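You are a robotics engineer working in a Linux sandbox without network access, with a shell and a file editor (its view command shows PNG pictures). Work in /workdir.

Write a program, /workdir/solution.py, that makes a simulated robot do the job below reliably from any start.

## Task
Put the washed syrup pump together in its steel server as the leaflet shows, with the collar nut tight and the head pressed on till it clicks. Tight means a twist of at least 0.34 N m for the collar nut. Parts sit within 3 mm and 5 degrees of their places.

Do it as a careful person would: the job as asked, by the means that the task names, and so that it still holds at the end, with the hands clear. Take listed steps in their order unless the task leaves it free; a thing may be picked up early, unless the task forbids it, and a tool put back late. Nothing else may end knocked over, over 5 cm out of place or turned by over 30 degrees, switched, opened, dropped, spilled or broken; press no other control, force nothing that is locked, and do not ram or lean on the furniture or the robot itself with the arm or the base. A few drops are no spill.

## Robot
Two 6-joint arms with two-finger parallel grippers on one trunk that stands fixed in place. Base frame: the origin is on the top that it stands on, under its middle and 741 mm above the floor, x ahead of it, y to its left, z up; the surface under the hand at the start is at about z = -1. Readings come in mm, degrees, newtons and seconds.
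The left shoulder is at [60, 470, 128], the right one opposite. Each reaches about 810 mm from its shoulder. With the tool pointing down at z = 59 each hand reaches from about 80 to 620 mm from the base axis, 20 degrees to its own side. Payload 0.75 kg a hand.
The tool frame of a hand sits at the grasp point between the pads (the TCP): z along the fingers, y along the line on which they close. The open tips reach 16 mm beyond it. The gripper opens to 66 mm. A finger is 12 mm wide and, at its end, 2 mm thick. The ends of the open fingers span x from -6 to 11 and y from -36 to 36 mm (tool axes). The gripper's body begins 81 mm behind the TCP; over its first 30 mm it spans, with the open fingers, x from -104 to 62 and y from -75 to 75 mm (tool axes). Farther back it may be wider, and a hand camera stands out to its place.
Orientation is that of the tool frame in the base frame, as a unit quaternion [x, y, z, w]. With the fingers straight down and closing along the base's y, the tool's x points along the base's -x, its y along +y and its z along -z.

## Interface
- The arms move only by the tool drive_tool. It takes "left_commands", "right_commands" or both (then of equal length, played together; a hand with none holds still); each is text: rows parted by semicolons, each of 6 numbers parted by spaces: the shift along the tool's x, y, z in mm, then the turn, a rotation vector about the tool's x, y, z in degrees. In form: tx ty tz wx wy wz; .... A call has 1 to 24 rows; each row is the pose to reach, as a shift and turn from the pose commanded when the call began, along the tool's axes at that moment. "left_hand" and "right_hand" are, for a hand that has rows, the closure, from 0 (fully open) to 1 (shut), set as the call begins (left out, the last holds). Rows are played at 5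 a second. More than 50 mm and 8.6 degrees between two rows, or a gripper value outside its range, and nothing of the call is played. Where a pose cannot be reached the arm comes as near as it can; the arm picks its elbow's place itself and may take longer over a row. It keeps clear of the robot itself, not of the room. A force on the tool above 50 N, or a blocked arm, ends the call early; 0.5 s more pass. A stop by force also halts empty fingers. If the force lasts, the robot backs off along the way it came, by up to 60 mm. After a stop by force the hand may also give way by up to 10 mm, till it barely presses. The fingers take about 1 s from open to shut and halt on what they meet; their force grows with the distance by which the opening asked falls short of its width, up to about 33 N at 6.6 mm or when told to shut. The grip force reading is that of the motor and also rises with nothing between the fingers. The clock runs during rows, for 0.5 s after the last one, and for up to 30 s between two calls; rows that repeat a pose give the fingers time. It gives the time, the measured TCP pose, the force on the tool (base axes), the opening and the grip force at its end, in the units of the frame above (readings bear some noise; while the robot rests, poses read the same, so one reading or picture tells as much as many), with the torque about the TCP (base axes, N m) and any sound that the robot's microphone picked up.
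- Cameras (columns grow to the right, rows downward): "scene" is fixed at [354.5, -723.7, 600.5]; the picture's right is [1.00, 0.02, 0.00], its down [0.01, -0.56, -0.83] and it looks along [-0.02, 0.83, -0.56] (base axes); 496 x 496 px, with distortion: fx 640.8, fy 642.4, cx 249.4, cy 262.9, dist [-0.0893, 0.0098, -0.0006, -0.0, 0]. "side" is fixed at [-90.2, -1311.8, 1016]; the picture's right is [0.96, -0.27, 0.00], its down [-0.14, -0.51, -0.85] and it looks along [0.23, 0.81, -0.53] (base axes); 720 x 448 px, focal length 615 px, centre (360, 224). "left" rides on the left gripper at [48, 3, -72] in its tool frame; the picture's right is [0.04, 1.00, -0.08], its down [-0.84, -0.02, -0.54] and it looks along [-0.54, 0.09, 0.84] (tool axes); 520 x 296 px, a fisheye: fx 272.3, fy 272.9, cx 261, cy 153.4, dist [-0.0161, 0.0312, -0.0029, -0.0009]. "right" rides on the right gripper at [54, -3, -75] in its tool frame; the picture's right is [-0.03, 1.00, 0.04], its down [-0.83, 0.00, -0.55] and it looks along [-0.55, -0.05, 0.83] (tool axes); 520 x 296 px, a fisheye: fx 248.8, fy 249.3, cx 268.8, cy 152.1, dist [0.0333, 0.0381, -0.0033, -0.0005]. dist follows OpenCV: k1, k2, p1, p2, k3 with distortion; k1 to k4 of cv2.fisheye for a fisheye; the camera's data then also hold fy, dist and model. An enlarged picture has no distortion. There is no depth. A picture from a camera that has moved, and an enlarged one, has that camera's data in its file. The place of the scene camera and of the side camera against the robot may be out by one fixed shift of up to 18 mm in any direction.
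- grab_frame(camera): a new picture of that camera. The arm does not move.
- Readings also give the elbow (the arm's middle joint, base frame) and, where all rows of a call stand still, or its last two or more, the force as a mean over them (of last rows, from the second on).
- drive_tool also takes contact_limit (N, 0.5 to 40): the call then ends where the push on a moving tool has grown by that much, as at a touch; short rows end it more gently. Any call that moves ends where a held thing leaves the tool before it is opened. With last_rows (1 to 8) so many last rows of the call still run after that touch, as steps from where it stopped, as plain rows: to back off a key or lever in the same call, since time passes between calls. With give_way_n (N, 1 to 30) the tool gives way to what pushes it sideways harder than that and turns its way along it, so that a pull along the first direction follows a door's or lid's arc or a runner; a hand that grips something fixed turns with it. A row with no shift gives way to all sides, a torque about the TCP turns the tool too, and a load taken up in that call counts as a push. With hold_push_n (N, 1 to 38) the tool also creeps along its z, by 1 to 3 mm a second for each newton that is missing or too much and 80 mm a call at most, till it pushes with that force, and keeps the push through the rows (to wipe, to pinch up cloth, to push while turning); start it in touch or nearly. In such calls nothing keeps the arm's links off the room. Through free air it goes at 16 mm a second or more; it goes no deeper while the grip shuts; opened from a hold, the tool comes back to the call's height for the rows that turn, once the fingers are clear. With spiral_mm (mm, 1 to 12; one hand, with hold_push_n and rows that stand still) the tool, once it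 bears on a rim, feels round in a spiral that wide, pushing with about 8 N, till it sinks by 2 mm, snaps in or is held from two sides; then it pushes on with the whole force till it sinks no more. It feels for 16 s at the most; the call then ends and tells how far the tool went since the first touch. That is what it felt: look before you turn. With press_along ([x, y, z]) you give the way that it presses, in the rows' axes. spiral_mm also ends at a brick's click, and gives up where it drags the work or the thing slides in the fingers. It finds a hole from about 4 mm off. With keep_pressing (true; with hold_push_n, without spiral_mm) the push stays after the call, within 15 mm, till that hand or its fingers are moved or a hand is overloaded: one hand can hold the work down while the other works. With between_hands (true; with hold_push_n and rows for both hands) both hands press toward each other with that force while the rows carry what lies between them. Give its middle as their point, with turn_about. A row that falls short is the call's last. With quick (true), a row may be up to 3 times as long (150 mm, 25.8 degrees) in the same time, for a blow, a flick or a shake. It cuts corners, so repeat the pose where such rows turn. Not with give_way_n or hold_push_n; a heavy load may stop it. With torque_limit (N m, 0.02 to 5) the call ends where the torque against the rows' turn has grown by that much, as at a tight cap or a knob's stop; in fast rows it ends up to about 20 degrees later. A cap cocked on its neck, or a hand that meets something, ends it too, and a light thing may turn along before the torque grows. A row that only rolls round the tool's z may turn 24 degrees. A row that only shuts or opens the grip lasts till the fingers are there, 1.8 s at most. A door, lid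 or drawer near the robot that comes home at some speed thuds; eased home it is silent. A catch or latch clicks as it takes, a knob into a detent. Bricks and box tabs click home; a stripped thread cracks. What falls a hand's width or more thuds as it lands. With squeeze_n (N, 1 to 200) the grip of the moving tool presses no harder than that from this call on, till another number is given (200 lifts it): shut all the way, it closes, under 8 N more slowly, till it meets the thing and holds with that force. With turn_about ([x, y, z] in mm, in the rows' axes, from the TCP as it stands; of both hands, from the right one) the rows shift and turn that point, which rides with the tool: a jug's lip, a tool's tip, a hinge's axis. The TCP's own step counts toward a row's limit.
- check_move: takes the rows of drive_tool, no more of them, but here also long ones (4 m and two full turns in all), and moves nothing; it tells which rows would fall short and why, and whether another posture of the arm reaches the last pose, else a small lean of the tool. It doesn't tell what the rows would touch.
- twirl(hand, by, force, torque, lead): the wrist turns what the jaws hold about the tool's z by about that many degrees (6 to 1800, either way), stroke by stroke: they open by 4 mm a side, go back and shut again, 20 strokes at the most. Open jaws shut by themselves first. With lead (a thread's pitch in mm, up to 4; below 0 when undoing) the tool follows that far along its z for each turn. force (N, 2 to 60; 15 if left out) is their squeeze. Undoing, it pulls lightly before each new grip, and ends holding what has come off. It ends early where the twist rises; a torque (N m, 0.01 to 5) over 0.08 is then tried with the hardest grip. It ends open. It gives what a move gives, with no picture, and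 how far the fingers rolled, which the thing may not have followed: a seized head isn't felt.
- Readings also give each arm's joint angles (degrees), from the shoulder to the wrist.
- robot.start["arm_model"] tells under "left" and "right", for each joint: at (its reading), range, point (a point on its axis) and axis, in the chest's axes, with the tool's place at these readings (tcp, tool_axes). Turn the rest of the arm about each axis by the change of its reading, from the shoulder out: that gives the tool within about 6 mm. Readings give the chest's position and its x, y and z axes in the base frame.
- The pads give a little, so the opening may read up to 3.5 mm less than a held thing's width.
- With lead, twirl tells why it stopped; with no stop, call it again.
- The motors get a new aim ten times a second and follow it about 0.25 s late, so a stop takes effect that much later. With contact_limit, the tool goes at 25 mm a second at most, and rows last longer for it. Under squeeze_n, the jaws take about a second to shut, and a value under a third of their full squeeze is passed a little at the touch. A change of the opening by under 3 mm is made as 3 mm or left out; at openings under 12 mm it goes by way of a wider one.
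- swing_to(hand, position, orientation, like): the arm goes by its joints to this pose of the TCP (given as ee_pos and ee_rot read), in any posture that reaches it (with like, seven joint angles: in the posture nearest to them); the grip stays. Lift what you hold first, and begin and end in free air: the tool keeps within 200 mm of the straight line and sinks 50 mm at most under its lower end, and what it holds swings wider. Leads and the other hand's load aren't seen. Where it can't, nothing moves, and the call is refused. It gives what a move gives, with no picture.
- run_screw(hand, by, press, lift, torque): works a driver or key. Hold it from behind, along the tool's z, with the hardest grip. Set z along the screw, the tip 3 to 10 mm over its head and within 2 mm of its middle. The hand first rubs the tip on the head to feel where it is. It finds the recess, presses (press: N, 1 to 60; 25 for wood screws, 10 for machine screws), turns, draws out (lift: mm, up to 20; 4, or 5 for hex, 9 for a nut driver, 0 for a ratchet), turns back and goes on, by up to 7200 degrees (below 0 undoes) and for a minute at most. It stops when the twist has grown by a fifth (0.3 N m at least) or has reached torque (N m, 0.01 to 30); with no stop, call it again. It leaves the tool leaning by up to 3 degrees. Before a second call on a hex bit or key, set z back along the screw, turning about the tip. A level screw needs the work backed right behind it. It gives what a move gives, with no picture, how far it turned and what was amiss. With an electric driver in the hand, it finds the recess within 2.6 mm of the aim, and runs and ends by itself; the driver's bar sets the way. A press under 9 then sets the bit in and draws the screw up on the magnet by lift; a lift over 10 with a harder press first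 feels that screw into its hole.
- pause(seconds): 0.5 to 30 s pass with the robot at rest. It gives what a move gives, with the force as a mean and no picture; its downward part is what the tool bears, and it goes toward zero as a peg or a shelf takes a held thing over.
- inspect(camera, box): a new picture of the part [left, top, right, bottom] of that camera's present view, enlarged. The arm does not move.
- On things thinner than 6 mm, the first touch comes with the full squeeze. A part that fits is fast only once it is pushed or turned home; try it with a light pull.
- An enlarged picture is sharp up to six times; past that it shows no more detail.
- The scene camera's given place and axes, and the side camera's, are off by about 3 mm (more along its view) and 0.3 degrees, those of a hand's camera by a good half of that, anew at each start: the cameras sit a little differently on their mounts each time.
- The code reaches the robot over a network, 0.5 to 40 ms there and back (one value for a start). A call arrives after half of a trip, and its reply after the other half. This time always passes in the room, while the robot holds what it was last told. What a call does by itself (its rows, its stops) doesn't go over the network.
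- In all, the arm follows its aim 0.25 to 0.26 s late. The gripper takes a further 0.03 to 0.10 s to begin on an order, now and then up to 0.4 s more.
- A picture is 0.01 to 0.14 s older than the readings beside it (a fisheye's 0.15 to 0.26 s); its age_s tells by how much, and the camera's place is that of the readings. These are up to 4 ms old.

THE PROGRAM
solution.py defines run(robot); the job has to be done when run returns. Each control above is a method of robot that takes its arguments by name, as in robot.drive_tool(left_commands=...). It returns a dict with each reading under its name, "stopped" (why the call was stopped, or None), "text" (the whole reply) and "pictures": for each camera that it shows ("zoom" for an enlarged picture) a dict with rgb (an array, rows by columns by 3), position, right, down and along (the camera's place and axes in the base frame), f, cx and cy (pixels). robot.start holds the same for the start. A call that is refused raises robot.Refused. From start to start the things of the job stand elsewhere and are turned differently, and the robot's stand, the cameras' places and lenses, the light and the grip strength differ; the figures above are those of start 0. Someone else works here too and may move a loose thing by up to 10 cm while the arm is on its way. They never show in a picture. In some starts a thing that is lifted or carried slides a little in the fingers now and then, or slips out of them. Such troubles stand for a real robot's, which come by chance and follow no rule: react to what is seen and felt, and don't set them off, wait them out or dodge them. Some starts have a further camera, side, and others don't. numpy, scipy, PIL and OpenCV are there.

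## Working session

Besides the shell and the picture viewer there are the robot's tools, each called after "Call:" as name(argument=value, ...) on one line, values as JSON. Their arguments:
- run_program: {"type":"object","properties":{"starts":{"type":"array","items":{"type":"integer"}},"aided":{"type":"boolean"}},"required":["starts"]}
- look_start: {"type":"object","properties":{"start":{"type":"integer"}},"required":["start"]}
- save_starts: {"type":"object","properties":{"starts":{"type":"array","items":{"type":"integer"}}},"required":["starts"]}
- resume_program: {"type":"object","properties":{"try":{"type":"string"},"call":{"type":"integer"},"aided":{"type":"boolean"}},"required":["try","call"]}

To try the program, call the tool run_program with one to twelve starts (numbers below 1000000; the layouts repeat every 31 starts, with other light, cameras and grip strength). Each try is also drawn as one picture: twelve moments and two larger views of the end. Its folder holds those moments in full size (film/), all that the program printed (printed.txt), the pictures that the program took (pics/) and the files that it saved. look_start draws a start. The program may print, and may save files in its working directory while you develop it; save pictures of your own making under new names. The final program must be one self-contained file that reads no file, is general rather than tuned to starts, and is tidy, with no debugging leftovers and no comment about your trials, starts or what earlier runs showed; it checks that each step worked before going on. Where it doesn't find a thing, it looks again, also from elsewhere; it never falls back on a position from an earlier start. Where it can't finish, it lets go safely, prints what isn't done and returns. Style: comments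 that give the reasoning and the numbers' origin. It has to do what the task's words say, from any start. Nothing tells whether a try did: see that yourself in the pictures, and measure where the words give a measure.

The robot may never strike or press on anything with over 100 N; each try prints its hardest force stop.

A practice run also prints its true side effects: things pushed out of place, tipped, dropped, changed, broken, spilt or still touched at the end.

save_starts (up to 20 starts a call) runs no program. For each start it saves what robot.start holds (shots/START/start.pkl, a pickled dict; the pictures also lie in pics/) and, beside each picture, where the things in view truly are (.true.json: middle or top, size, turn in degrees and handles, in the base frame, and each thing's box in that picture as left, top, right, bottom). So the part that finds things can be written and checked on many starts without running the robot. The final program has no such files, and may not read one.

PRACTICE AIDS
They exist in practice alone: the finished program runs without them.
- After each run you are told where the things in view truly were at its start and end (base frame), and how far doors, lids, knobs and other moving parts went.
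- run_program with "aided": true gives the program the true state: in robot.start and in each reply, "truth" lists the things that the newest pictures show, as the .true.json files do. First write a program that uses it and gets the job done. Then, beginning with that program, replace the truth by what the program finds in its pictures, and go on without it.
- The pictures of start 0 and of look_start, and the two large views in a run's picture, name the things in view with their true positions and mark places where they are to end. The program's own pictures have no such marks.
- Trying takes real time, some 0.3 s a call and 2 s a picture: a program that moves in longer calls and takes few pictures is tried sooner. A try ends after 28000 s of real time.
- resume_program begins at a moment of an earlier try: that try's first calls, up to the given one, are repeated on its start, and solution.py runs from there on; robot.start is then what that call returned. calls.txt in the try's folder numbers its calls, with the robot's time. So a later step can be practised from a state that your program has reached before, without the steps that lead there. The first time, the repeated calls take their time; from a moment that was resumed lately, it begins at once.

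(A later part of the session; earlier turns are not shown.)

```bash
cd /workdir && cat src/p1_base.py src/p4_arms.py
```

```text
"""Assemble the syrup pump in its server, in the leaflet's order.

The arms read their pose some millimetres and degrees wrong, while the parts fit with under a
millimetre of play. So one Kalman filter holds the parts' places together with the errors of
arms and cameras, and every picture corrects it by laying the parts' known outlines on the
picture's edges. Moves are planned against that map and servoed joint by joint.

Units are mm, degrees and newtons. A pose is a 4 x 4 matrix in the base frame.
"""
import contextlib
import itertools

import cv2
import numpy as np
from scipy.ndimage import distance_transform_edt, map_coordinates
from scipy.spatial import ConvexHull
from scipy.spatial.transform import Rotation

HANDS = ("left", "right")
UP = np.array([0.0, 0.0, 1.0])
norm = np.linalg.norm


class Trouble(Exception):
    """A step did not work out. The caller looks again and retries."""


class GiveUp(Exception):
    """The job cannot be finished."""


class Bump(Trouble):
    """A hand met something where the map has free air."""


class NoWay(Trouble):
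    """The map shows no clear way for a hand."""


class Lost(Trouble):
    """A part does not show where the map has it."""

    def __init__(self, name):
        super().__init__(f"the {name} is not where it was")
        self.name = name


# ---------------------------------------------------------------------------------------------
# Geometry
# ---------------------------------------------------------------------------------------------

def rot_y(angle):
    c, s = np.cos(np.radians(angle)), np.sin(np.radians(angle))
    return np.array([[c, 0, s], [0, 1, 0], [-s, 0, c]])


def rot_z(angle):
    c, s = np.cos(np.radians(angle)), np.sin(np.radians(angle))
    return np.array([[c, -s, 0], [s, c, 0], [0, 0, 1]])


def turn(vector):
    """Rotation matrix of a rotation vector."""
    return cv2.Rodrigues(np.radians(np.asarray(vector, float)))[0]


def turn_of(matrix):
    """Rotation vector of a rotation matrix."""
    return np.degrees(Rotation.from_matrix(matrix[:3, :3]).as_rotvec())


def frame(rotation=np.eye(3), position=(0, 0, 0)):
    pose = np.eye(4)
    pose[:3, :3], pose[:3, 3] = rotation, position
    return pose


def inverse(pose):
    return frame(pose[:3, :3].T, -pose[:3, :3].T @ pose[:3, 3])


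def apply(pose, points):
    return np.asarray(points, float) @ pose[:3, :3].T + pose[:3, 3]


def shifted(pose, shift):
    return frame(pose[:3, :3], pose[:3, 3] + shift)


def nudged(pose, step):
    """The pose shifted by step[:3] and turned about its own origin by step[3:6]."""
    return frame(turn(step[3:6]) @ pose[:3, :3], pose[:3, 3] + step[:3])


def step_between(start, end):
    """The step for which nudged(start, step) is end."""
    return np.r_[end[:3, 3] - start[:3, 3], turn_of(end[:3, :3] @ start[:3, :3].T)]


def unit(vectors):
    return vectors / (norm(vectors, axis=-1, keepdims=True) + 1e-12)


def heading(vector):
    return np.degrees(np.arctan2(vector[1], vector[0]))


def wrap(angle, period=360):
    return (angle + period / 2) % period - period / 2


def tilt_of(pose):
    return np.degrees(np.arccos(np.clip(pose[2, 2], -1, 1)))


def circle(radius, z=0.0, count=24):
    angle = np.arange(count) * 2 * np.pi / count
    return np.c_[radius * np.cos(angle), radius * np.sin(angle), np.full(count, z)]


def table_grid(low, high, spacing, z):
    """Points of a level grid, indexed by x and then y."""
    axes = (np.arange(a, b, spacing) for a, b in zip(low, high))
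    return np.stack(np.meshgrid(*axes, z, indexing="ij"), -1)[:, :, 0]


def pointing_down(yaw, lean=0.0):
    """Tool axes with a level closing line. The camera looks toward the heading yaw, and the
    fingers swing that way by lean."""
    return rot_z(yaw) @ rot_y(180 - lean)


def yaw_of(axes):
    return heading(axes[:, 1]) - 90


def holder(held, stand=np.eye(4)):
    """The tool's pose, at yaw 0 in the frame stand, at which a part that it holds so stands on that frame."""
    up = held[:3, 2]
    ahead = unit(np.cross((0, 1, 0), up))
    return stand @ frame([ahead, np.cross(up, ahead), up]) @ frame(position=-held[:3, 3])


def lean_and_twist(held):
    """The tool's lean when a part that it holds so is upright, and the part's yaw less the tool's."""
    pose = holder(held)
    return heading((-pose[2, 2], pose[0, 2])), heading(pose @ held[:, 0])


# ---------------------------------------------------------------------------------------------
# Arm kinematics (lengths and ranges as in robot.start["arm_model"])
# ---------------------------------------------------------------------------------------------

SHOULDER = {"left": np.array([60.0, 470.0, 128.0]), "right": np.array([60.0, -470.0, 128.0])}
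UPPER_ARM, FOREARM, WRIST_TO_TCP = np.array([60.0, 0.0, 300.0]), 300.0, 199.8
UPPER_ARM_SKEW = np.degrees(np.arctan2(UPPER_ARM[0], UPPER_ARM[2]))
# The ranges, less room for the friction lead. The elbow also keeps off its stretched pose
# (11 degrees) and the wrist off its straight one, where small shifts need large turns.
JOINT_LOW = np.array([-170, -98, 24, -120, 15, -170])
JOINT_HIGH = np.array([170, 65, 165, 120, 121, 170])


def arm_points(hand, q):
    """Elbow, wrist and tool pose at the joint angles q, counted as for the right arm."""
    axes = rot_z(q[0]) @ rot_y(q[1])
    elbow = SHOULDER[hand] + axes @ UPPER_ARM
    axes = axes @ rot_y(q[2])
    wrist = elbow + FOREARM * axes[:, 2]
    axes = axes @ rot_z(q[3]) @ rot_y(q[4]) @ rot_z(q[5])
    return elbow, wrist, frame(axes, wrist + WRIST_TO_TCP * axes[:, 2])


def forward(hand, q):
    return arm_points(hand, q)[2]


def joints_for(hand, pose):
    """Joint angles with the elbow up and the wrist bent down; beyond reach, the stretched arm."""
    wrist = pose[:3, 3] - WRIST_TO_TCP * pose[:3, 2] - SHOULDER[hand]
    upper = norm(UPPER_ARM)
    cosine = np.clip((wrist @ wrist - upper ** 2 - FOREARM ** 2) / (2 * upper * FOREARM), -1, 1)
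    bend = np.arccos(cosine)
    slope = np.arctan2(norm(wrist[:2]), wrist[2]) - np.arctan2(FOREARM * np.sin(bend),
                                                               upper + FOREARM * cosine)
    waist = heading(wrist)
    shoulder, elbow = np.degrees(slope) - UPPER_ARM_SKEW, np.degrees(bend) + UPPER_ARM_SKEW
    rest = (rot_z(waist) @ rot_y(shoulder + elbow)).T @ pose[:3, :3]
    return np.array([waist, shoulder, elbow, heading(rest[:, 2]), tilt_of(rest),
                     heading((-rest[2, 0], rest[2, 1]))])


def in_range(q):
    """Whether these joints, counted from the waist on, are within their ranges."""
    return bool(np.all((q > JOINT_LOW[:len(q)]) & (q < JOINT_HIGH[:len(q)])))


def shoulder_load(q, weight):
    """Gravity's torque on the shoulder (N m) with this weight in the hand, for links of 2.2 kg in all.

    The shoulder lifts briskly up to about 9, and only at a creep by 10.9.
    """
    levers = np.sin(np.radians([q[1] + UPPER_ARM_SKEW, q[1] + q[2], q[1] + q[2] + q[4]]))
    return levers @ ((6.1, 3.44, 0.77) + weight * np.array([norm(UPPER_ARM), FOREARM, WRIST_TO_TCP]) / 1000)


def weight_of(name):
    """The steel lid weighs from 2 to 5 N; the other parts are light."""
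    return 4.5 if name == "lid" else 0.5 if name else 0.0


def read_pose(reply, hand):
    return frame(Rotation.from_quat(reply[hand + "_ee_rot"]).as_matrix(), reply[hand + "_ee_pos"])


# ---------------------------------------------------------------------------------------------
# Pictures
# ---------------------------------------------------------------------------------------------

class Picture:
    """One picture with its lens, and its edges sorted by direction.

    A hand's picture keeps the joint readings q that it was taken at; without, it rides with the hand.
    """

    DIRECTIONS = 8

    def __init__(self, camera, data, q=None):
        self.camera, self.data, self.q, self.rgb = camera, data, q, np.asarray(data["rgb"])
        axes = np.array([data["right"], data["down"], data["along"]]).T
        self.given = frame(Rotation.from_matrix(axes).as_matrix(), data["position"])
        self.size = np.array(self.rgb.shape[1::-1])
        # Lifting the dark tones gives the black nut's edges as much weight as the white parts'.
        self.smooth = cv2.GaussianBlur(255 * (self.rgb.astype(np.float32) / 255) ** 0.75, (0, 0), 0.8)
        self._edges = self._distances = None

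    def project(self, points):
        """Pixels of points in the camera's frame; those behind it land far outside."""
        x, y, z = np.moveaxis(points, -1, 0)
        data = self.data
        if data.get("model") == "fisheye":
            radius = np.hypot(x, y) + 1e-9
            angle = np.arctan2(radius, z)
            gain = angle * np.polyval([*data["dist"][::-1], 1], np.minimum(angle, 1.4) ** 2) / radius
            a, b = x * gain, y * gain
        else:
            a, b = x / np.maximum(z, 1), y / np.maximum(z, 1)
            if data.get("dist") is not None:
                k1, k2, p1, p2, k3 = data["dist"]
                r2 = np.minimum(a * a + b * b, 1)
                gain = 1 + r2 * (k1 + r2 * (k2 + r2 * k3))
                a, b = (a * gain + 2 * p1 * a * b + p2 * (r2 + 2 * a * a),
                        b * gain + p1 * (r2 + 2 * b * b) + 2 * p2 * a * b)
        pixels = np.stack([data["f"] * a + data["cx"], data.get("fy", data["f"]) * b + data["cy"]], -1)
        return np.where(z[..., None] > 1, pixels - 0.5, -1e4)   # cx, cy count from the first pixel's corner

    def holds(self, pixels, border=3):
        return np.all((pixels >= border) & (pixels <= self.size - 1 - border), axis=-1)

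    def lookup(self, layer, pixels):
        """Values of a picture-sized array at the nearest pixels."""
        at = np.clip(np.rint(pixels), 0, self.size - 1).astype(np.int32)
        return layer[at[..., 1], at[..., 0]]

    def normals(self, points, tangents):
        along = self.project(points + 0.05 * tangents) - self.project(points)
        return unit(along[:, ::-1] * (1, -1))

    @property
    def edges(self):
        """Canny edges of the strongest colour channel: mask, direction, least slope that counts."""
        if self._edges is None:
            dx, dy = (cv2.Sobel(self.smooth, cv2.CV_32F, *order) for order in ((1, 0), (0, 1)))
            channel = np.argmax(dx * dx + dy * dy, axis=2)[..., None]
            dx, dy = (np.take_along_axis(d, channel, 2)[..., 0] for d in (dx, dy))
            # Most of a picture is plain, so a low percentile of the slope measures its grain.
            least = max(14.0, 2.6 * np.percentile(np.hypot(dx, dy), 25))
            mask = cv2.Canny(dx.astype(np.int16), dy.astype(np.int16), least, 2 * least, L2gradient=True)
            self._edges = mask > 0, np.degrees(np.arctan2(dy, dx)), least / 8   # Sobel's gain is 8
        return self._edges

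    def edge_distance(self, pixels, normals):
        """Distance from each pixel to the nearest edge that runs about the same way."""
        sector = 180 / self.DIRECTIONS
        if self._distances is None:
            mask, direction, _ = self.edges
            self._distances = np.stack([
                cv2.distanceTransform(np.uint8(~(mask & (abs(wrap(direction - k * sector, 180)) < sector))),
                                      cv2.DIST_L2, 3) for k in range(self.DIRECTIONS)], -1).clip(0, self.size[0])
        layer = np.rint(heading(normals.T) / sector).astype(int) % self.DIRECTIONS
        at = np.clip(np.rint(pixels), 0, self.size - 1).astype(np.int32)
        return self._distances[at[..., 1], at[..., 0], layer]

    def nearest_edge(self, pixels, normals, reach):
        """Offset along each normal to the likeliest edge within reach, and whether there is one."""
        offsets = np.arange(-reach - 1.5, reach + 1.51, 0.5)
        line = (pixels[:, None] + offsets[:, None] * normals[:, None]).astype(np.float32)
        side = (normals[:, None, ::-1] * (1, -1)).astype(np.float32)

        def colours(at):
            return cv2.remap(self.smooth, at, None, cv2.INTER_LINEAR, borderMode=cv2.BORDER_REPLICATE)

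        before, on, after = colours(line - side), colours(line), colours(line + side)
        mean = (before + on + after) / 3
        slope = abs(mean[:, 4:] - mean[:, :-4]).max(axis=2) / 2
        askew = abs(after - before)[:, 2:-2].max(axis=2) / 2
        offsets, middle = offsets[3:-3], slope[:, 1:-1]
        peak = ((middle > slope[:, :-2]) & (middle >= slope[:, 2:]) & (middle > self.edges[2])
                & (askew[:, 1:-1] < 0.6 * middle))
        merit = peak * middle ** 0.4 * np.exp(-(offsets / reach) ** 2)
        row, best = np.arange(len(pixels)), merit.argmax(axis=1)
        a, b, c = (slope[row, best + k] for k in range(3))
        fraction = np.clip(0.5 * (a - c) / np.minimum(a - 2 * b + c, -1e-6), -1, 1)
        return offsets[best] + 0.5 * fraction, merit[row, best] > 0


# ---------------------------------------------------------------------------------------------
# Driving the soft arms
# ---------------------------------------------------------------------------------------------

def between(start, end, shift, angle):
    """Even poses on the straight way from start (left out) to end, with steps no larger than these."""
    step = step_between(start, end)
    count = max(1, int(np.ceil(max(norm(step[:3]) / shift, norm(step[3:]) / angle))))
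    return [nudged(start, step * k / count) for k in range(1, count + 1)]


class Arm:
    """One arm. Its joints stick, so each is commanded ahead of its goal by what it takes to slide."""

    # From commanded less read angles: half the width of each joint's dead band, and the scatter
    # of where it comes to rest after sliding on, or back.
    BAND = np.array([0.08, 0.75, 0.3, 0.12, 0.2, 0.18])
    SCATTER_ON = np.array([0.08, 0.12, 0.14, 0.14, 0.15, 0.18])
    SCATTER_BACK = np.array([0.11, 0.28, 0.2, 0.17, 0.2, 0.24])

    def __init__(self, robot, scene, hand):
        self.robot, self.scene, self.hand = robot, scene, hand
        self.band, self.way = self.BAND, np.zeros(6)
        self.reply, self.heard = robot.start, []
        self.command = self.neutral()

    @property
    def q(self):
        return self.scene.q[self.hand]

    @property
    def pose(self):
        return self.scene.tool(self.hand)

    @property
    def opening(self):
        return self.scene.opening[self.hand]

    @property
    def yaw(self):
        return yaw_of(self.pose)

    @property
    def push(self):
        """The downward push of the tool. Friction adds about 3 N to it on the way down."""
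        return self.reply[self.hand + "_force"][2]

    @property
    def twist(self):
        """The torque against a clockwise turn, seen from above."""
        return self.reply[self.hand + "_moment"][2]

    def lead(self, q, way):
        """Command less reading of joints that slide that way. Shoulder and elbow also sag."""
        load = np.sin(np.radians(q[1] + UPPER_ARM_SKEW))
        return np.array([0, -0.75 - load, -0.4, 0, 0, 0]) + way * (self.band + np.array([0, 0.4 * load, 0, 0, 0, 0]))

    def neutral(self):
        """The command that holds the arm where it is, with each joint in the middle of its dead band."""
        return forward(self.hand, self.q + self.lead(self.q, 0))

    def note(self, reply):
        self.reply = reply
        self.heard.append(str(reply.get("heard")))
        for hand in HANDS:
            self.scene.opening[hand] = reply[hand + "_opening"]
            self.scene.moved(hand, joints_for(hand, read_pose(reply, hand)))

    def play(self, commands, **options):
        """Drive through these commanded poses. Tells why it was stopped, if it was."""
        commands = [row for pair in itertools.pairwise([self.command, *commands]) for row in between(*pair, 48, 8.2)]
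        for first in range(0, len(commands), 24):   # a call takes 24 rows, each up to 50 mm and 8.6 degrees
            back = inverse(self.command)
            rows = [np.r_[(back @ pose)[:3, 3], turn_of(back @ pose)] for pose in commands[first:first + 24]]
            text = "; ".join(" ".join(f"{value:.3f}" for value in row) for row in rows)
            self.note(self.robot.drive_tool(**{self.hand + "_commands": text}, **options))
            self.command = commands[first + len(rows) - 1]
            if self.reply["stopped"]:
                self.command = self.neutral()
                break
        return self.reply["stopped"]

    def paced(self, path):
        """More rows where the shoulder lifts a long lever. If it lagged behind the elbow, the tool would dive."""
        weight = weight_of(self.scene.held_by(self.hand))
        for last, q in itertools.pairwise([self.q, *path]):
            most = max(0.8, 2 * (10.4 - shoulder_load(last, weight)))
            yield from np.linspace(last, q, int(max(0, last[1] - q[1]) / most) + 2)[1:]

    def follow(self, path, free=True, rest=3, **options):
        """Go through these joint readings, one a row. In free air, learn the friction from it.

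        Some rows of rest follow, since the arm trails by 0.25 s and a picture is as old again.
        """
        way, lead = self.way, joints_for(self.hand, self.command) - self.q
        commands, last, driven = [], self.q, np.zeros(6, bool)
        for q in self.paced(path):
            slides = abs(q - last) > 0.02
            way = np.where(slides, np.sign(q - last), way)
            lead = np.where(slides, self.lead(q, way), lead)
            last, driven = np.where(slides, q, last), driven | slides
            commands.append(forward(self.hand, last + lead))
        stopped = self.play(commands + commands[-1:] * rest, **options)
        # In free air, friction makes the readings show up to 15 N and 0.3 N m.
        felt = max(norm(self.reply[self.hand + "_force"]) / 15, norm(self.reply[self.hand + "_moment"]) / 0.35)
        if free and (stopped or felt > 1.5):
            raise Bump(stopped or f"the {self.hand} hand met something")
        if free and felt < 1:
            # Rows count from the last command, which the robot never tells. So about half of a miss
            # corrects its estimate, and a little the dead band of the joints that turned back.
            miss = driven * np.clip(last - self.q, -1.5, 1.5)
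            widen = 0.15 * miss * way * (way * self.way < 0)
            self.command, self.band = forward(self.hand, last + lead - 0.55 * miss + widen * way), self.band + widen
        self.way = way
        return stopped

    def glide(self, goal, step=35, **options):
        """Move the tool straight to a true pose."""
        return self.follow([self.scene.joints_at(self.hand, pose) for pose in between(self.pose, goal, step, 7)],
                           **options)

    def grip(self, opening, force=200):
        """Open or shut the fingers. They take a second, and up to 0.5 s to begin."""
        closure = float(np.clip(1 - opening / FULL_OPENING, 0, 1))
        self.play([self.command] * 5, squeeze_n=force, **{self.hand + "_hand": closure})

    def press(self, goal, force, until=lambda: False):
        """Feel down to the goal in small steps. Tells whether that force stopped it on the way."""
        whole, firm = step_between(goal, self.pose), 0
        for _ in range(70):
            lack, left = force - self.push, self.pose[2, 3] - goal[2, 3]
            # Friction can fake a light push in one reading, but not one near the robot's 50 N stop.
            firm = 2 if self.push > 39 else firm + 1 if lack < 0 else 0
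            if firm == 2 or left < 0.7 or until():
                break
            # The soft arm veers and tips under load, so half of that is taken back each time.
            # It also yields to side forces, or it would wind up against a bore that guides it.
            step = 0.5 * step_between(self.pose, nudged(goal, whole * min(1, left / whole[2])))
            step[:2] += 0.1 * np.array(self.reply[self.hand + "_force"][:2])
            step[2] = -np.clip(min(lack / 2, left), 1, 5 if left > 20 else 3.5)
            if self.play([nudged(self.command, step)] * 2):
                raise Trouble(self.reply["stopped"])
        return firm == 2

    def relax(self):
        """Stay in place, without pressing."""
        self.play([self.neutral()] * 2)
        self.way = np.zeros(6)

    def best_step(self, goal, point, slack):
        """Joint readings that bring a point of the tool nearest to where it is at the goal.

        Slack holds the errors in shift and turn that weigh the same. A joint that moves adds its
        scatter and one that rests adds none, so only those move that are worth it.
        """
        at = frame(position=point)
        now = self.pose @ at
        error = step_between(now, goal @ at) / slack
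        rates = np.array([step_between(now, self.scene.tool(self.hand, self.q + 0.01 * one) @ at)
                          for one in np.eye(6)]).T / 0.01 / np.c_[slack]
        steps = []
        for moving in list(itertools.product((False, True), repeat=6))[1:]:
            step = np.linalg.lstsq(rates * moving, error, rcond=None)[0] * moving
            scatter = moving * np.where(step * self.way < 0, self.SCATTER_BACK, self.SCATTER_ON)
            steps.append((norm(rates @ step - error) ** 2 + 0.5 * norm(rates * scatter) ** 2, step))
        return self.q + min(steps, key=lambda pair: pair[0])[1]

    def miss(self, goal, point):
        at = frame(position=point)
        return step_between(goal @ at, self.pose @ at)

    def settle(self, goal, point, slack, tries=8):
        """Inch to the goal until the point is within the slack. Tells whether it got there."""
        for _ in range(tries):
            if norm(self.miss(goal, point) / slack) < 1:
                return True
            self.follow([self.best_step(goal, point, slack)])
        return norm(self.miss(goal, point) / slack) < 1
```

```bash
cd /workdir && cat src/p5_plan.py
```

```text
# ---------------------------------------------------------------------------------------------
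# Planning: what is in the way, how to take a part, and how to get there
# ---------------------------------------------------------------------------------------------

def block_points(low, high, spacing=14):
    """Points on the faces of a box."""
    axes = [np.linspace(a, b, int((b - a) / spacing) + 2) for a, b in zip(low, high)]
    grid = np.array(list(itertools.product(*axes)))
    return grid[np.any((grid == low) | (grid == high), axis=1)]


BODY_POINTS = np.vstack([block_points(*block) for block in GRIPPER_BLOCKS])


def finger_points(opening):
    points = []
    for side in (1, -1):
        for low, high in itertools.pairwise(finger_corners(opening, side)):
            cuts = np.linspace(low, high, int((low[0, 2] - high[0, 2]) / 7) + 2)
            points += [*cuts, *(cuts + np.roll(cuts, 1, axis=1)) / 2]
    return np.vstack(points)


def lowest_tip(pose, opening):
    return apply(pose, finger_points(opening))[:, 2].min()


class Unsurveyed:
    """Until the table has been seen, low things may stand anywhere and leaflets along its far side."""

    @staticmethod
    def distance(points):
        x, _, z = points.T
        return np.minimum(z - 110, np.maximum(440 - x, z - 285))


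class Post:
    """An upright cylinder in the way."""

    def __init__(self, x, y, radius, top):
        self.middle, self.radius, self.top = np.array([x, y]), radius, top

    def distance(self, points):
        return np.maximum(norm(points[:, :2] - self.middle, axis=1) - self.radius, points[:, 2] - self.top)


class Grasp:
    """How a part is taken: across this width, with its axis at this height lying this far
    beyond the TCP, best at this lean of the tool, and with this squeeze. Lower down it may have a waist."""

    def __init__(self, width, height, depth, lean, force, waist=None):
        self.width, self.height, self.depth, self.lean, self.force = width, height, depth, lean, force
        self.waist = waist or width


GRASPS = {
    "server": Grasp(13.6, 84.0, 6.0, 10, 200),   # by a wall
    "lid": Grasp(43.4, 21.0, 9.0, 10, 200), "cylinder": Grasp(43.0, 95.5, 10.0, 15, 25, waist=35.3),
    "ball": Grasp(12.7, 6.35, 12.0, 0, 15), "spring": Grasp(24.0, 35.0, 8.0, 15, 20),
    "plunger": Grasp(17.8, 91.0, 6.0, 15, 200), "nut": Grasp(54.6, 13.0, 9.0, 0, 200),
    "ring": Grasp(29.2, 7.0, 11.5, 5, 15), "head": Grasp(45.0, 21.5, 10.0, 10, 200),
}


class Seat:
    """Where a part goes. Its own height `lip` passes the top of the part `mouth`, lined up to
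    within `slack`. It is let go with its foot at the height `release` on its parent, or where it
    meets the force, and comes to rest at the height `rest`."""

    def __init__(self, mouth, lip, parent, release, rest, force=10, slack=0.5):
        self.mouth, self.lip, self.parent = mouth, lip, parent
        self.release, self.rest, self.force, self.slack = release, rest, force, slack


SEATS = {
    "lid": Seat("server", 0, "server", 86.0, 90.7),
    "cylinder": Seat("lid", 0, "lid", -58.5, -62.2),
    "inlet ball": Seat("cylinder", 0, "cylinder", 101.0, 5.7, slack=1.5),
    "spring": Seat("cylinder", 0, "cylinder", 80.0, 12.0, slack=0.9),
    "plunger": Seat("cylinder", 0, "cylinder", 51.0, 54.4),
    "nut": Seat("plunger", 18, "lid", 27.0, 25.5),
    "ring": Seat("plunger", 0, "nut", 27.0, 22.4),
    "outlet ball": Seat("plunger", 0, "plunger", 104.0, 87.6, slack=0.9),
    "head": Seat("plunger", 0, "plunger", 83.0, 88.0, force=12),
}
STICKING = ("plunger", "head")
SQUARED = ("lid", "head")   # these have to lie square to the server


def grasp_of(name):
    return GRASPS[name.split()[-1]]


def pinched(name, held):
    """The point of a held part's axis that lies between the pads."""
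    return apply(inverse(held), (PAD_X, 0, grasp_of(name).depth)) * UP


class Planner:
    """Checks poses against the reach of the arms and against all that stands on the table."""

    LEANS = (0, 5, 10, 15, 20, 26, 32, 38)
    LOADS = (10.8, 11.3, 11.8)   # N m: what the shoulder surely lifts, and what it may if nothing else goes
    BACK_OFF = 45.0   # along the fingers: there the camera has the part in full view, and near

    def __init__(self, scene):
        self.scene = scene
        # The camera mast at the origin and the feet of the arms.
        self.fixtures = [Post(0, 0, 50, 1000), *(Post(*SHOULDER[hand][:2], 75, 100) for hand in HANDS)]
        self.clutter, self.most_load = Unsurveyed, self.LOADS[0]
        self.failed = []   # grips that went wrong: (hand, pose)

    def distance(self, points, but=(), brush=0):
        """From each point to the nearest thing, the table and things in the hands aside.

        The relief is only a hull round the things; it counts as thinner by brush.
        """
        gap = np.full(len(points), 60.0)
        low, high = points.min(axis=0) - 60, points.max(axis=0) + 60
        for name, parent in self.scene.parent.items():
            if name not in but and parent not in HANDS:
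                pose, shape = self.scene.pose(name), shape_of(name)
                if np.all(pose[:3, 3] > low - 105) and np.all(pose[:3, 3] < high + 105):
                    gap = np.minimum(gap, shape.distance(apply(inverse(pose), points) / self.scene.scale))
        for post in self.fixtures:
            gap = np.minimum(gap, post.distance(points))
        return np.minimum(gap, self.clutter.distance(points) + brush)

    def room(self, hand, pose, opening, touching=(), load=None, doubt=6):
        """The least gap around gripper, forearm and load; the named parts do not count.

        What is far from the fingertips is known less well and counts as nearer by the doubt.
        With a doubt below zero, the fingers may brush the relief.
        """
        elbow, wrist, _ = arm_points(hand, joints_for(hand, pose))
        near = finger_points(opening) if load is None else np.vstack([finger_points(opening), load])
        body = apply(pose, BODY_POINTS)
        return min(self.distance(apply(pose, near), touching, max(0, -doubt)).min(),
                   self.distance(body, touching).min() - max(doubt, -2), body[:, 2].min() - self.scene.table - 6,
                   self.distance(np.linspace(wrist, elbow, 8)).min() - 32 - doubt)

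    def strain(self, hand, poses, holding=None):
        """How awkward the poses are for the arm: 0 is easy, and beyond its range infinite."""
        q = np.array([self.scene.joints_at(hand, pose) for pose in poses])
        spare = np.minimum(q - JOINT_LOW, JOINT_HIGH - q).min()
        load = max(shoulder_load(joints, weight_of(holding)) for joints in q)
        if spare < 0 or load > self.most_load:
            return np.inf
        return max(0, 1 - spare / 15) ** 2 + (abs(q[:, 3]).max() / 70) ** 2 + max(0, load - 9.3) ** 2

    def tool_at(self, name, place, axes):
        """The tool's pose when it holds the part upright with its foot at the place. Its tips stay off the table."""
        grasp = grasp_of(name)
        pose = frame(axes, place + grasp.height * self.scene.scale * UP - axes @ (PAD_X, 0, grasp.depth))
        tips = np.vstack([finger_corners(self.opening_for(name), side)[0] for side in (1, -1)])
        return shifted(pose, max(0, self.scene.table + 1.5 - apply(pose, tips)[:, 2].min()) * UP)

    def tool_on(self, name, axes, at):
        """The tool's pose for taking a part where it is, this far (in the part's axes) from the usual point."""
        up = grasp_of(name).height * UP
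        return self.tool_at(name, self.scene.points(name, at + up) - self.scene.scale * up, axes)

    def hold_on(self, name, axes, at):
        """The part's pose in the tool's frame once it is taken so."""
        return inverse(self.tool_on(name, axes, at)) @ self.scene.pose(name)

    def opening_for(self, name):
        return min(FULL_OPENING, grasp_of(name).width + 18)

    def pick_cost(self, hand, name, pose, doubt=6):
        """How hard it is to come to this pose with open fingers, and to lift a part from there."""
        back = shifted(pose, -self.BACK_OFF * pose[:3, 2])
        poses = [pose, nudged(pose, step_between(pose, back) / 2), back, shifted(pose, 40 * UP)]
        if not in_range(self.scene.joints_at(hand, pose)):
            return np.inf
        room = np.inf
        for pose in poses:
            room = min(room, self.room(hand, pose, self.opening_for(name), (name,), doubt=doubt))
            if room < 2:
                return np.inf
        return self.strain(hand, poses, name) + 6 / (room - 1)

    def entry_place(self, name, above=0.0):
        """Where a part's foot is when it is about to enter."""
        seat = SEATS[name]
        return self.scene.points(seat.mouth, shape_of(seat.mouth).height * UP) + (above - seat.lip) * UP

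    def release_place(self, name):
        return self.scene.points(SEATS[name].parent, SEATS[name].release * UP)

    def head_place(self):
        """Where the head's foot is in the finished pump, with the plunger upright."""
        rise = sum(SEATS[name].rest for name in ("cylinder", "plunger", "head"))
        return self.scene.pose("lid")[:3, 3] + self.scene.scale * rise * UP

    def place_cost(self, hand, name, yaw, lean):
        places = self.entry_place(name, 14 + SEATS[name].lip), self.release_place(name)
        poses = [self.tool_at(name, place, pointing_down(yaw, lean)) for place in places]
        cost = self.strain(hand, poses, name) if -15 < lean < 46 else np.inf   # or a push would tip it in the grip
        if cost < np.inf:
            room = min(self.room(hand, pose, self.opening_for(name), PARTS) for pose in poses)
            cost += np.inf if room < 5 else 6 / (room - 1)
        return cost

    def yaws(self, hand, place, step=15):
        return heading(place - SHOULDER[hand]) + np.arange(-120, 121, step)

    def approaches(self, hand, name, step, leans):
        """The tool axes and points that suit a part's shape, each with a cost for not being the best."""
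        pose, grasp = self.scene.pose(name), grasp_of(name)
        if tilt_of(pose) < 60:
            for yaw, lean in itertools.product(self.yaws(hand, pose[:3, 3], step), leans):
                if name != "head" or abs(wrap(heading(pose[:, 0]) - yaw, 180)) < 32:   # the spout between the fingers
                    yield pointing_down(yaw, lean), 0 * UP, ((lean - grasp.lean) / 22) ** 2
            return
        # Toppled, it is the easier to stand up the nearer its top it is held, and the more the tool leans
        # that way. The tool may also roll round it, as long as the upper fingertip gets past its axis.
        most = np.degrees(np.arcsin(2 * (TOPPLED[name][1] - 8) / self.opening_for(name)))
        for flip, lean, roll, down in itertools.product((0, 180), range(-30, 41, 10), np.linspace(-most, most, 5),
                                                        np.arange(0, grasp.height - 15, 24)):
            axes = turn(roll * pose[:3, 2]) @ pointing_down(heading(pose[:, 2]) + flip, lean if flip else -lean)
            yield axes, -down * UP, ((90 - lean) / 60) ** 2 + (roll / 25) ** 2 + down / 40

    def grips(self, name, tight=True):
        """All ways to take a part where it is: (cost, hand, axes, point), the best first.

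        In a tight corner the search gets finer and gives up the safety margins step by step.
        """
        ways = []
        for step, leans, doubt in ((15, self.LEANS, 6), (4, range(-10, 45, 2), -2), (8, self.LEANS, -10)):
            for hand in HANDS:
                for axes, at, cost in self.approaches(hand, name, step, leans):
                    pose = self.tool_on(name, axes, at)
                    cost += (self.pick_cost(hand, name, pose, doubt)
                             + (wrap(yaw_of(pose) - heading(pose[:3, 3] - SHOULDER[hand])) / 150) ** 2
                             + sum(2 for who, was in self.failed if who == hand
                                   and norm((pose - was)[:3, 3]) < 15 and abs(wrap(yaw_of(pose) - yaw_of(was))) < 20))
                    if cost < np.inf:
                        ways.append((cost, hand, axes, at))
            if ways or not tight:
                break
        return sorted(ways, key=lambda way: way[0])

    def grip_cost(self, name):
        """How hard it is to take a part with all margins kept; 10 if that cannot be done."""
        ways = self.grips(name, tight=False) if name in self.scene.parent else []
        return min([10] + [way[0] for way in ways])

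    def blocker(self, name):
        """Another loose part without which this one could be taken, or None."""
        before = self.scene.snapshot()
        for other in PARTS[1:]:
            if other != name and self.scene.parent.get(other) == "table":
                self.scene.forget(other)
                freed = self.grip_cost(name) < 10
                self.scene.revert(before)
                if freed:
                    return other
        return None

    def rehearse(self, names, shift):
        """How hard each of these parts will be to take at its turn, with the server shifted so."""
        scene, before, costs = self.scene, self.scene.snapshot(), {}
        scene.nominal["server"] = shifted(scene.nominal["server"], shift)
        for name, seat in SEATS.items():
            if name in names:
                costs[name] = self.grip_cost(name)
            scene.put(name, seat.parent, frame(position=seat.rest * UP), [0] * 6)
        scene.revert(before)
        return costs

    def wall_grip(self, shift):
        """The best way to drag the empty server: cost, hand, tool axes and the middle of the wall to hold.

        The leading wall is best, since the server then trails straight behind it.
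        """
        pose, ways = self.scene.pose("server"), []
        for hand, side, flip, lean in itertools.product(HANDS, range(0, 360, 90), (90, -90), self.LEANS):
            middle, axes = rot_z(side) @ (53.8, 0, 0), pointing_down(heading(pose[:, 0]) + side + flip, lean)
            place = self.scene.points("server", middle)
            cost = sum(self.pick_cost(hand, "server", self.tool_at("server", place + way, axes)) for way in (0, shift))
            cost += (lean / 25) ** 2 - 0.5 * unit(place - pose[:3, 3]) @ unit(shift)
            ways.append((cost, hand, axes, middle))
        return min(ways, key=lambda way: way[0])

    def server_shift(self):
        """How to shift the empty server if it shuts a part in, or None."""
        scene, place = self.scene, self.scene.pose("server")[:3, 3]
        near = [name for name in scene.parent if norm(scene.pose(name)[:3, 3] - place) < 260]
        now = self.rehearse(near, 0)
        shut_in = [name for name in now if now[name] == 10 and self.rehearse([name], 1000 * UP)[name] < 10]
        if not shut_in:
            return None
        skin = np.vstack([scene.points("server", SHAPES["server"].skin) + z * UP for z in (5, 20)])
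        least, shifts = min(12, self.distance(skin, ["server"]).min() - 1), [(sum(now.values()), None)]
        for shift in np.vstack([circle(radius, 0, 12) for radius in (30, 60, 90)]):
            if all(self.distance(skin + share * shift, ["server"]).min() > least for share in np.linspace(0.1, 1, 10)):
                # From 520 mm on, the nearer hand has to lean to reach the pump.
                far = max(0, min(norm((place + shift - SHOULDER[hand])[:2]) for hand in HANDS) - 520)
                cost = self.wall_grip(shift)[0] / 4 + (far / 50) ** 2 + norm(shift) / 150
                if cost < 10 and min(self.rehearse(shut_in, shift).values()) < 10:
                    shifts.append((cost + sum(self.rehearse(near, shift).values()), shift))
        return min(shifts, key=lambda pair: pair[0])[1]

    def place_yaw(self, hand, name, lean, twist):
        """The best yaw of the tool at the seat, with its cost. Twist is the part's yaw less the tool's."""
        server = self.scene.pose("server")
        outward = heading(server[:3, 3] - SHOULDER[hand])
        if name in SQUARED:
            yaws = outward + wrap(heading(server[:, 0]) - twist - outward + np.arange(0, 360, 90))
        else:
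            yaws = self.yaws(hand, server[:3, 3])
        return min((self.place_cost(hand, name, yaw, lean) + ((yaw - outward) / 100) ** 2, yaw) for yaw in yaws)

    def direct(self, name):
        """The best way for one hand to take a part and seat it, or None."""
        best, known = (np.inf, None), {}
        for cost, hand, *way in self.grips(name):
            if cost > best[0]:
                break
            hold = tuple(np.rint(lean_and_twist(self.hold_on(name, *way))) * (1, name in SQUARED))
            if (hand, hold) not in known:
                known[hand, hold] = self.place_yaw(hand, name, *hold)[0]
            best = min(best, (cost + known[hand, hold], (hand, *way)), key=lambda pair: pair[0])
        return best[1]

    def free_spots(self, name):
        """Places on the table with room for a part, those handiest for both arms first. With each
        come the points round it where something stands."""
        grid, shape = table_grid((40, -520), (660, 520), 4, self.scene.table), shape_of(name)
        gaps = np.min([self.distance(grid.reshape(-1, 3) + height * UP, (name,)) for height in (5, 20)], axis=0)
        free = gaps.reshape(grid.shape[:2]) > 3
        room = 4 * cv2.distanceTransform(np.uint8(free), cv2.DIST_L2, 5)
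        spots, spare = grid[::4, ::4].reshape(-1, 3), room[::4, ::4].ravel() - shape.girth
        farthest = np.max([norm((spots - SHOULDER[hand])[:, :2], axis=1) for hand in HANDS], axis=0)
        cost = np.maximum(farthest, 520) / 40 + 40 / np.maximum(spare, 1) + np.maximum(200 - spots[:, 0], 0) / 60
        usable = (spare > 7) & (spots[:, 0] > 125)
        for spot in spots[usable][np.argsort(cost[usable])]:
            yield spot, grid[~free][norm(grid[~free] - spot, axis=1) < max(shape.radius, shape.height / 2) + 20]

    def stand_for(self, hand, name, held):
        """Where on the table to put a part that is held so, to be seated from there; or None.

        A toppled part that this grip cannot stand up is laid where a better grip can be had.
        """
        scene, lean = self.scene, lean_and_twist(held)[0]

        def rated(spot, around, yaw, lying):
            rest = toppled(name, scene.scale, np.sign(lean)) if lying else np.eye(4)
            stand = frame(rot_z(yaw), (*spot[:2], 0)) @ rest
            pose = shifted(holder(held, stand), scene.table * UP)
            gap = shape_of(name).distance(apply(inverse(pose @ held), around + 10 * UP)).min(initial=20)
            if gap < 7:
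                return np.inf, stand
            outward = heading(spot - SHOULDER[hand])
            askew = wrap(heading(-stand[:, 2]) - outward) / 50 if lying else (yaw - outward) / 150
            return self.pick_cost(hand, name, pose) + 10 / gap + askew ** 2, stand

        before, awkward = scene.snapshot(), []
        try:
            for lying in (False, True) if name in TOPPLED and abs(lean) > 45 else (False,):
                for spot, around in itertools.islice(self.free_spots(name), 70):
                    least, stand = min((rated(spot, around, yaw, lying) for yaw in self.yaws(hand, spot)),
                                       key=lambda pair: pair[0])
                    scene.put(name, "table", holder(held, stand) @ held, [0] * 6)
                    if least < np.inf and len(awkward) < 10 and (lying or self.direct(name)):
                        if (cost := self.grip_cost(name)) < 2.5:
                            return stand
                        if not lying:
                            awkward.append((least + cost, stand))
                if awkward:
                    return min(awkward, key=lambda pair: pair[0])[1]
        finally:
            scene.revert(before)
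        return None

    def relay(self, name):
        """The best way to take a part that has to go by a free spot, or None."""
        tried = set()
        for _, hand, *way in self.grips(name):
            held = self.hold_on(name, *way)
            kind = hand, round(lean_and_twist(held)[0])
            if kind not in tried and self.stand_for(hand, name, held) is not None:
                return hand, *way
            tried.add(kind)
        return None

    def way_for(self, name):
        """The hand, tool axes and point with which to take a part."""
        for load in self.LOADS:
            self.most_load = load
            if way := self.direct(name) or self.relay(name):
                return way
        raise GiveUp(f"no hand can bring the {name} to the server")

    def viewpoint(self, hand, point, overhead):
        """A pose from which the hand's camera sees a point, aslant or from straight above; or None."""
        poses = []
        distances, leans = ((120, 150), (-12, -20)) if overhead else ((170, 200), (0, 12))
        for distance, lean, swing in itertools.product(distances, leans, range(-165, 166, 15)):
            axes = pointing_down(heading(point - SHOULDER[hand]) + swing, lean)
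            eye = frame(axes) @ self.scene.mount[hand]
            pose = frame(axes, point + distance * (UP if overhead else -eye[:3, 2]) - eye[:3, 3])
            cost = self.strain(hand, [pose]) + abs(swing) / 150 + distance / 100
            if cost < np.inf and self.room(hand, pose, FULL_OPENING) > 12:
                poses.append((cost, pose))
        return min(poses, key=lambda pair: pair[0], default=(0, None))[1]

    def stroke(self, hand):
        """The least lean that lets the hand swing well round the nut, and the yaws from and to."""
        place, strokes = self.scene.pose("nut")[:3, 3], []
        for lean in self.LEANS:
            def free(yaw):
                pose = self.tool_at("nut", place, pointing_down(yaw, lean))
                return self.strain(hand, [pose]) < 1.5 and self.room(hand, pose, FULL_OPENING, PARTS) > 8

            for is_free, yaws in itertools.groupby(self.yaws(hand, place), free):
                yaws = list(yaws)
                half = min(90, (yaws[-1] - yaws[0]) / 2)
                if is_free and half >= 15:
                    strokes.append((lean + 600 / half, lean, np.mean(yaws) + half, np.mean(yaws) - half))
        if not strokes:
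            raise Trouble("no room to turn the nut")
        return min(strokes)[1:]

    def load_points(self, hand):
        name = self.scene.held_by(hand)
        return None if name is None else apply(self.scene.relative(name), self.scene.scale * shape_of(name).skin)

    def within_reach(self, hand, pose):
        """The pose, drawn in or pushed out as far as the arm's reach demands, and tilted as its wrist does."""
        outward = unit((pose[:3, 3] - SHOULDER[hand]) * (1, 1, 0))
        postures = (self.scene.joints_at(hand, shifted(pose, shift * outward))
                    for shift in sorted(range(-240, 241, 10), key=abs))
        q = next((q for q in postures if in_range(q[:3])), self.scene.joints_at(hand, pose))
        return self.scene.tool(hand, np.clip(q, JOINT_LOW, JOINT_HIGH))

    def carry_cost(self, hand, pose):
        room = self.room(hand, pose, self.scene.opening[hand], load=self.load_points(hand))
        return min(self.strain(hand, [pose], self.scene.held_by(hand)), 10) + 30 / max(room, 1)

    def route(self, hand, goal):
        """Poses up, round the shoulder and down to the goal, no higher than needed."""
        start, load = self.scene.tool(hand), self.load_points(hand)
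        opening = self.scene.opening[hand]
        wanted = min(22, *(self.room(hand, pose, opening, load=load) - 2 for pose in (start, goal)))
        high_rooms = [self.room(hand, shifted(pose, 250 * UP), opening, load=load) - 2 for pose in (start, goal)]

        def spare_across(pose):
            """The arm trails its rows and cuts corners, so this leg needs more room, unless it ends by a tall thing."""
            needs = [room + 0.3 * norm((pose - end)[:2, 3]) for room, end in zip(high_rooms, (start, goal))]
            return self.room(hand, pose, opening, load=load) - min(22, *needs)

        best = (-np.inf, None)
        for height in np.arange(min(start[2, 3], goal[2, 3]), 430, 25):
            tops = [self.within_reach(hand, shifted(pose, max(0, height - pose[2, 3]) * UP)) for pose in (start, goal)]
            across = [self.within_reach(hand, pose) for pose in arc(hand, *tops)]
            legs = [between(start, tops[0], 30, 7), across, between(tops[1], goal, 30, 7)]
            upright = min(self.room(hand, pose, opening, load=load) for pose in legs[0] + legs[2])
            lowest = min(apply(pose, finger_points(opening) if load is None else load)[:, 2].min() for pose in across)
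            spare = min(upright - wanted, *map(spare_across, across), lowest - self.scene.table - 35)
            best = max(best, (spare, legs), key=lambda pair: pair[0])
            if spare >= 0:
                break
        if best[0] < -14:
            raise NoWay(f"no clear way for the {hand} hand")
        return best[1]


def arc(hand, start, end):
    """Poses between two others as the joints turn evenly, at most about 38 mm and 7 degrees apart."""
    def poses(count):
        return [forward(hand, q) for q in np.linspace(joints_for(hand, start), joints_for(hand, end), count + 1)]

    steps = np.array([step_between(*pair) for pair in itertools.pairwise(poses(6))])
    return poses(int(6 * max(norm(steps[:, :3], axis=1).max() / 38, norm(steps[:, 3:], axis=1).max() / 7)) + 1)[1:]
```

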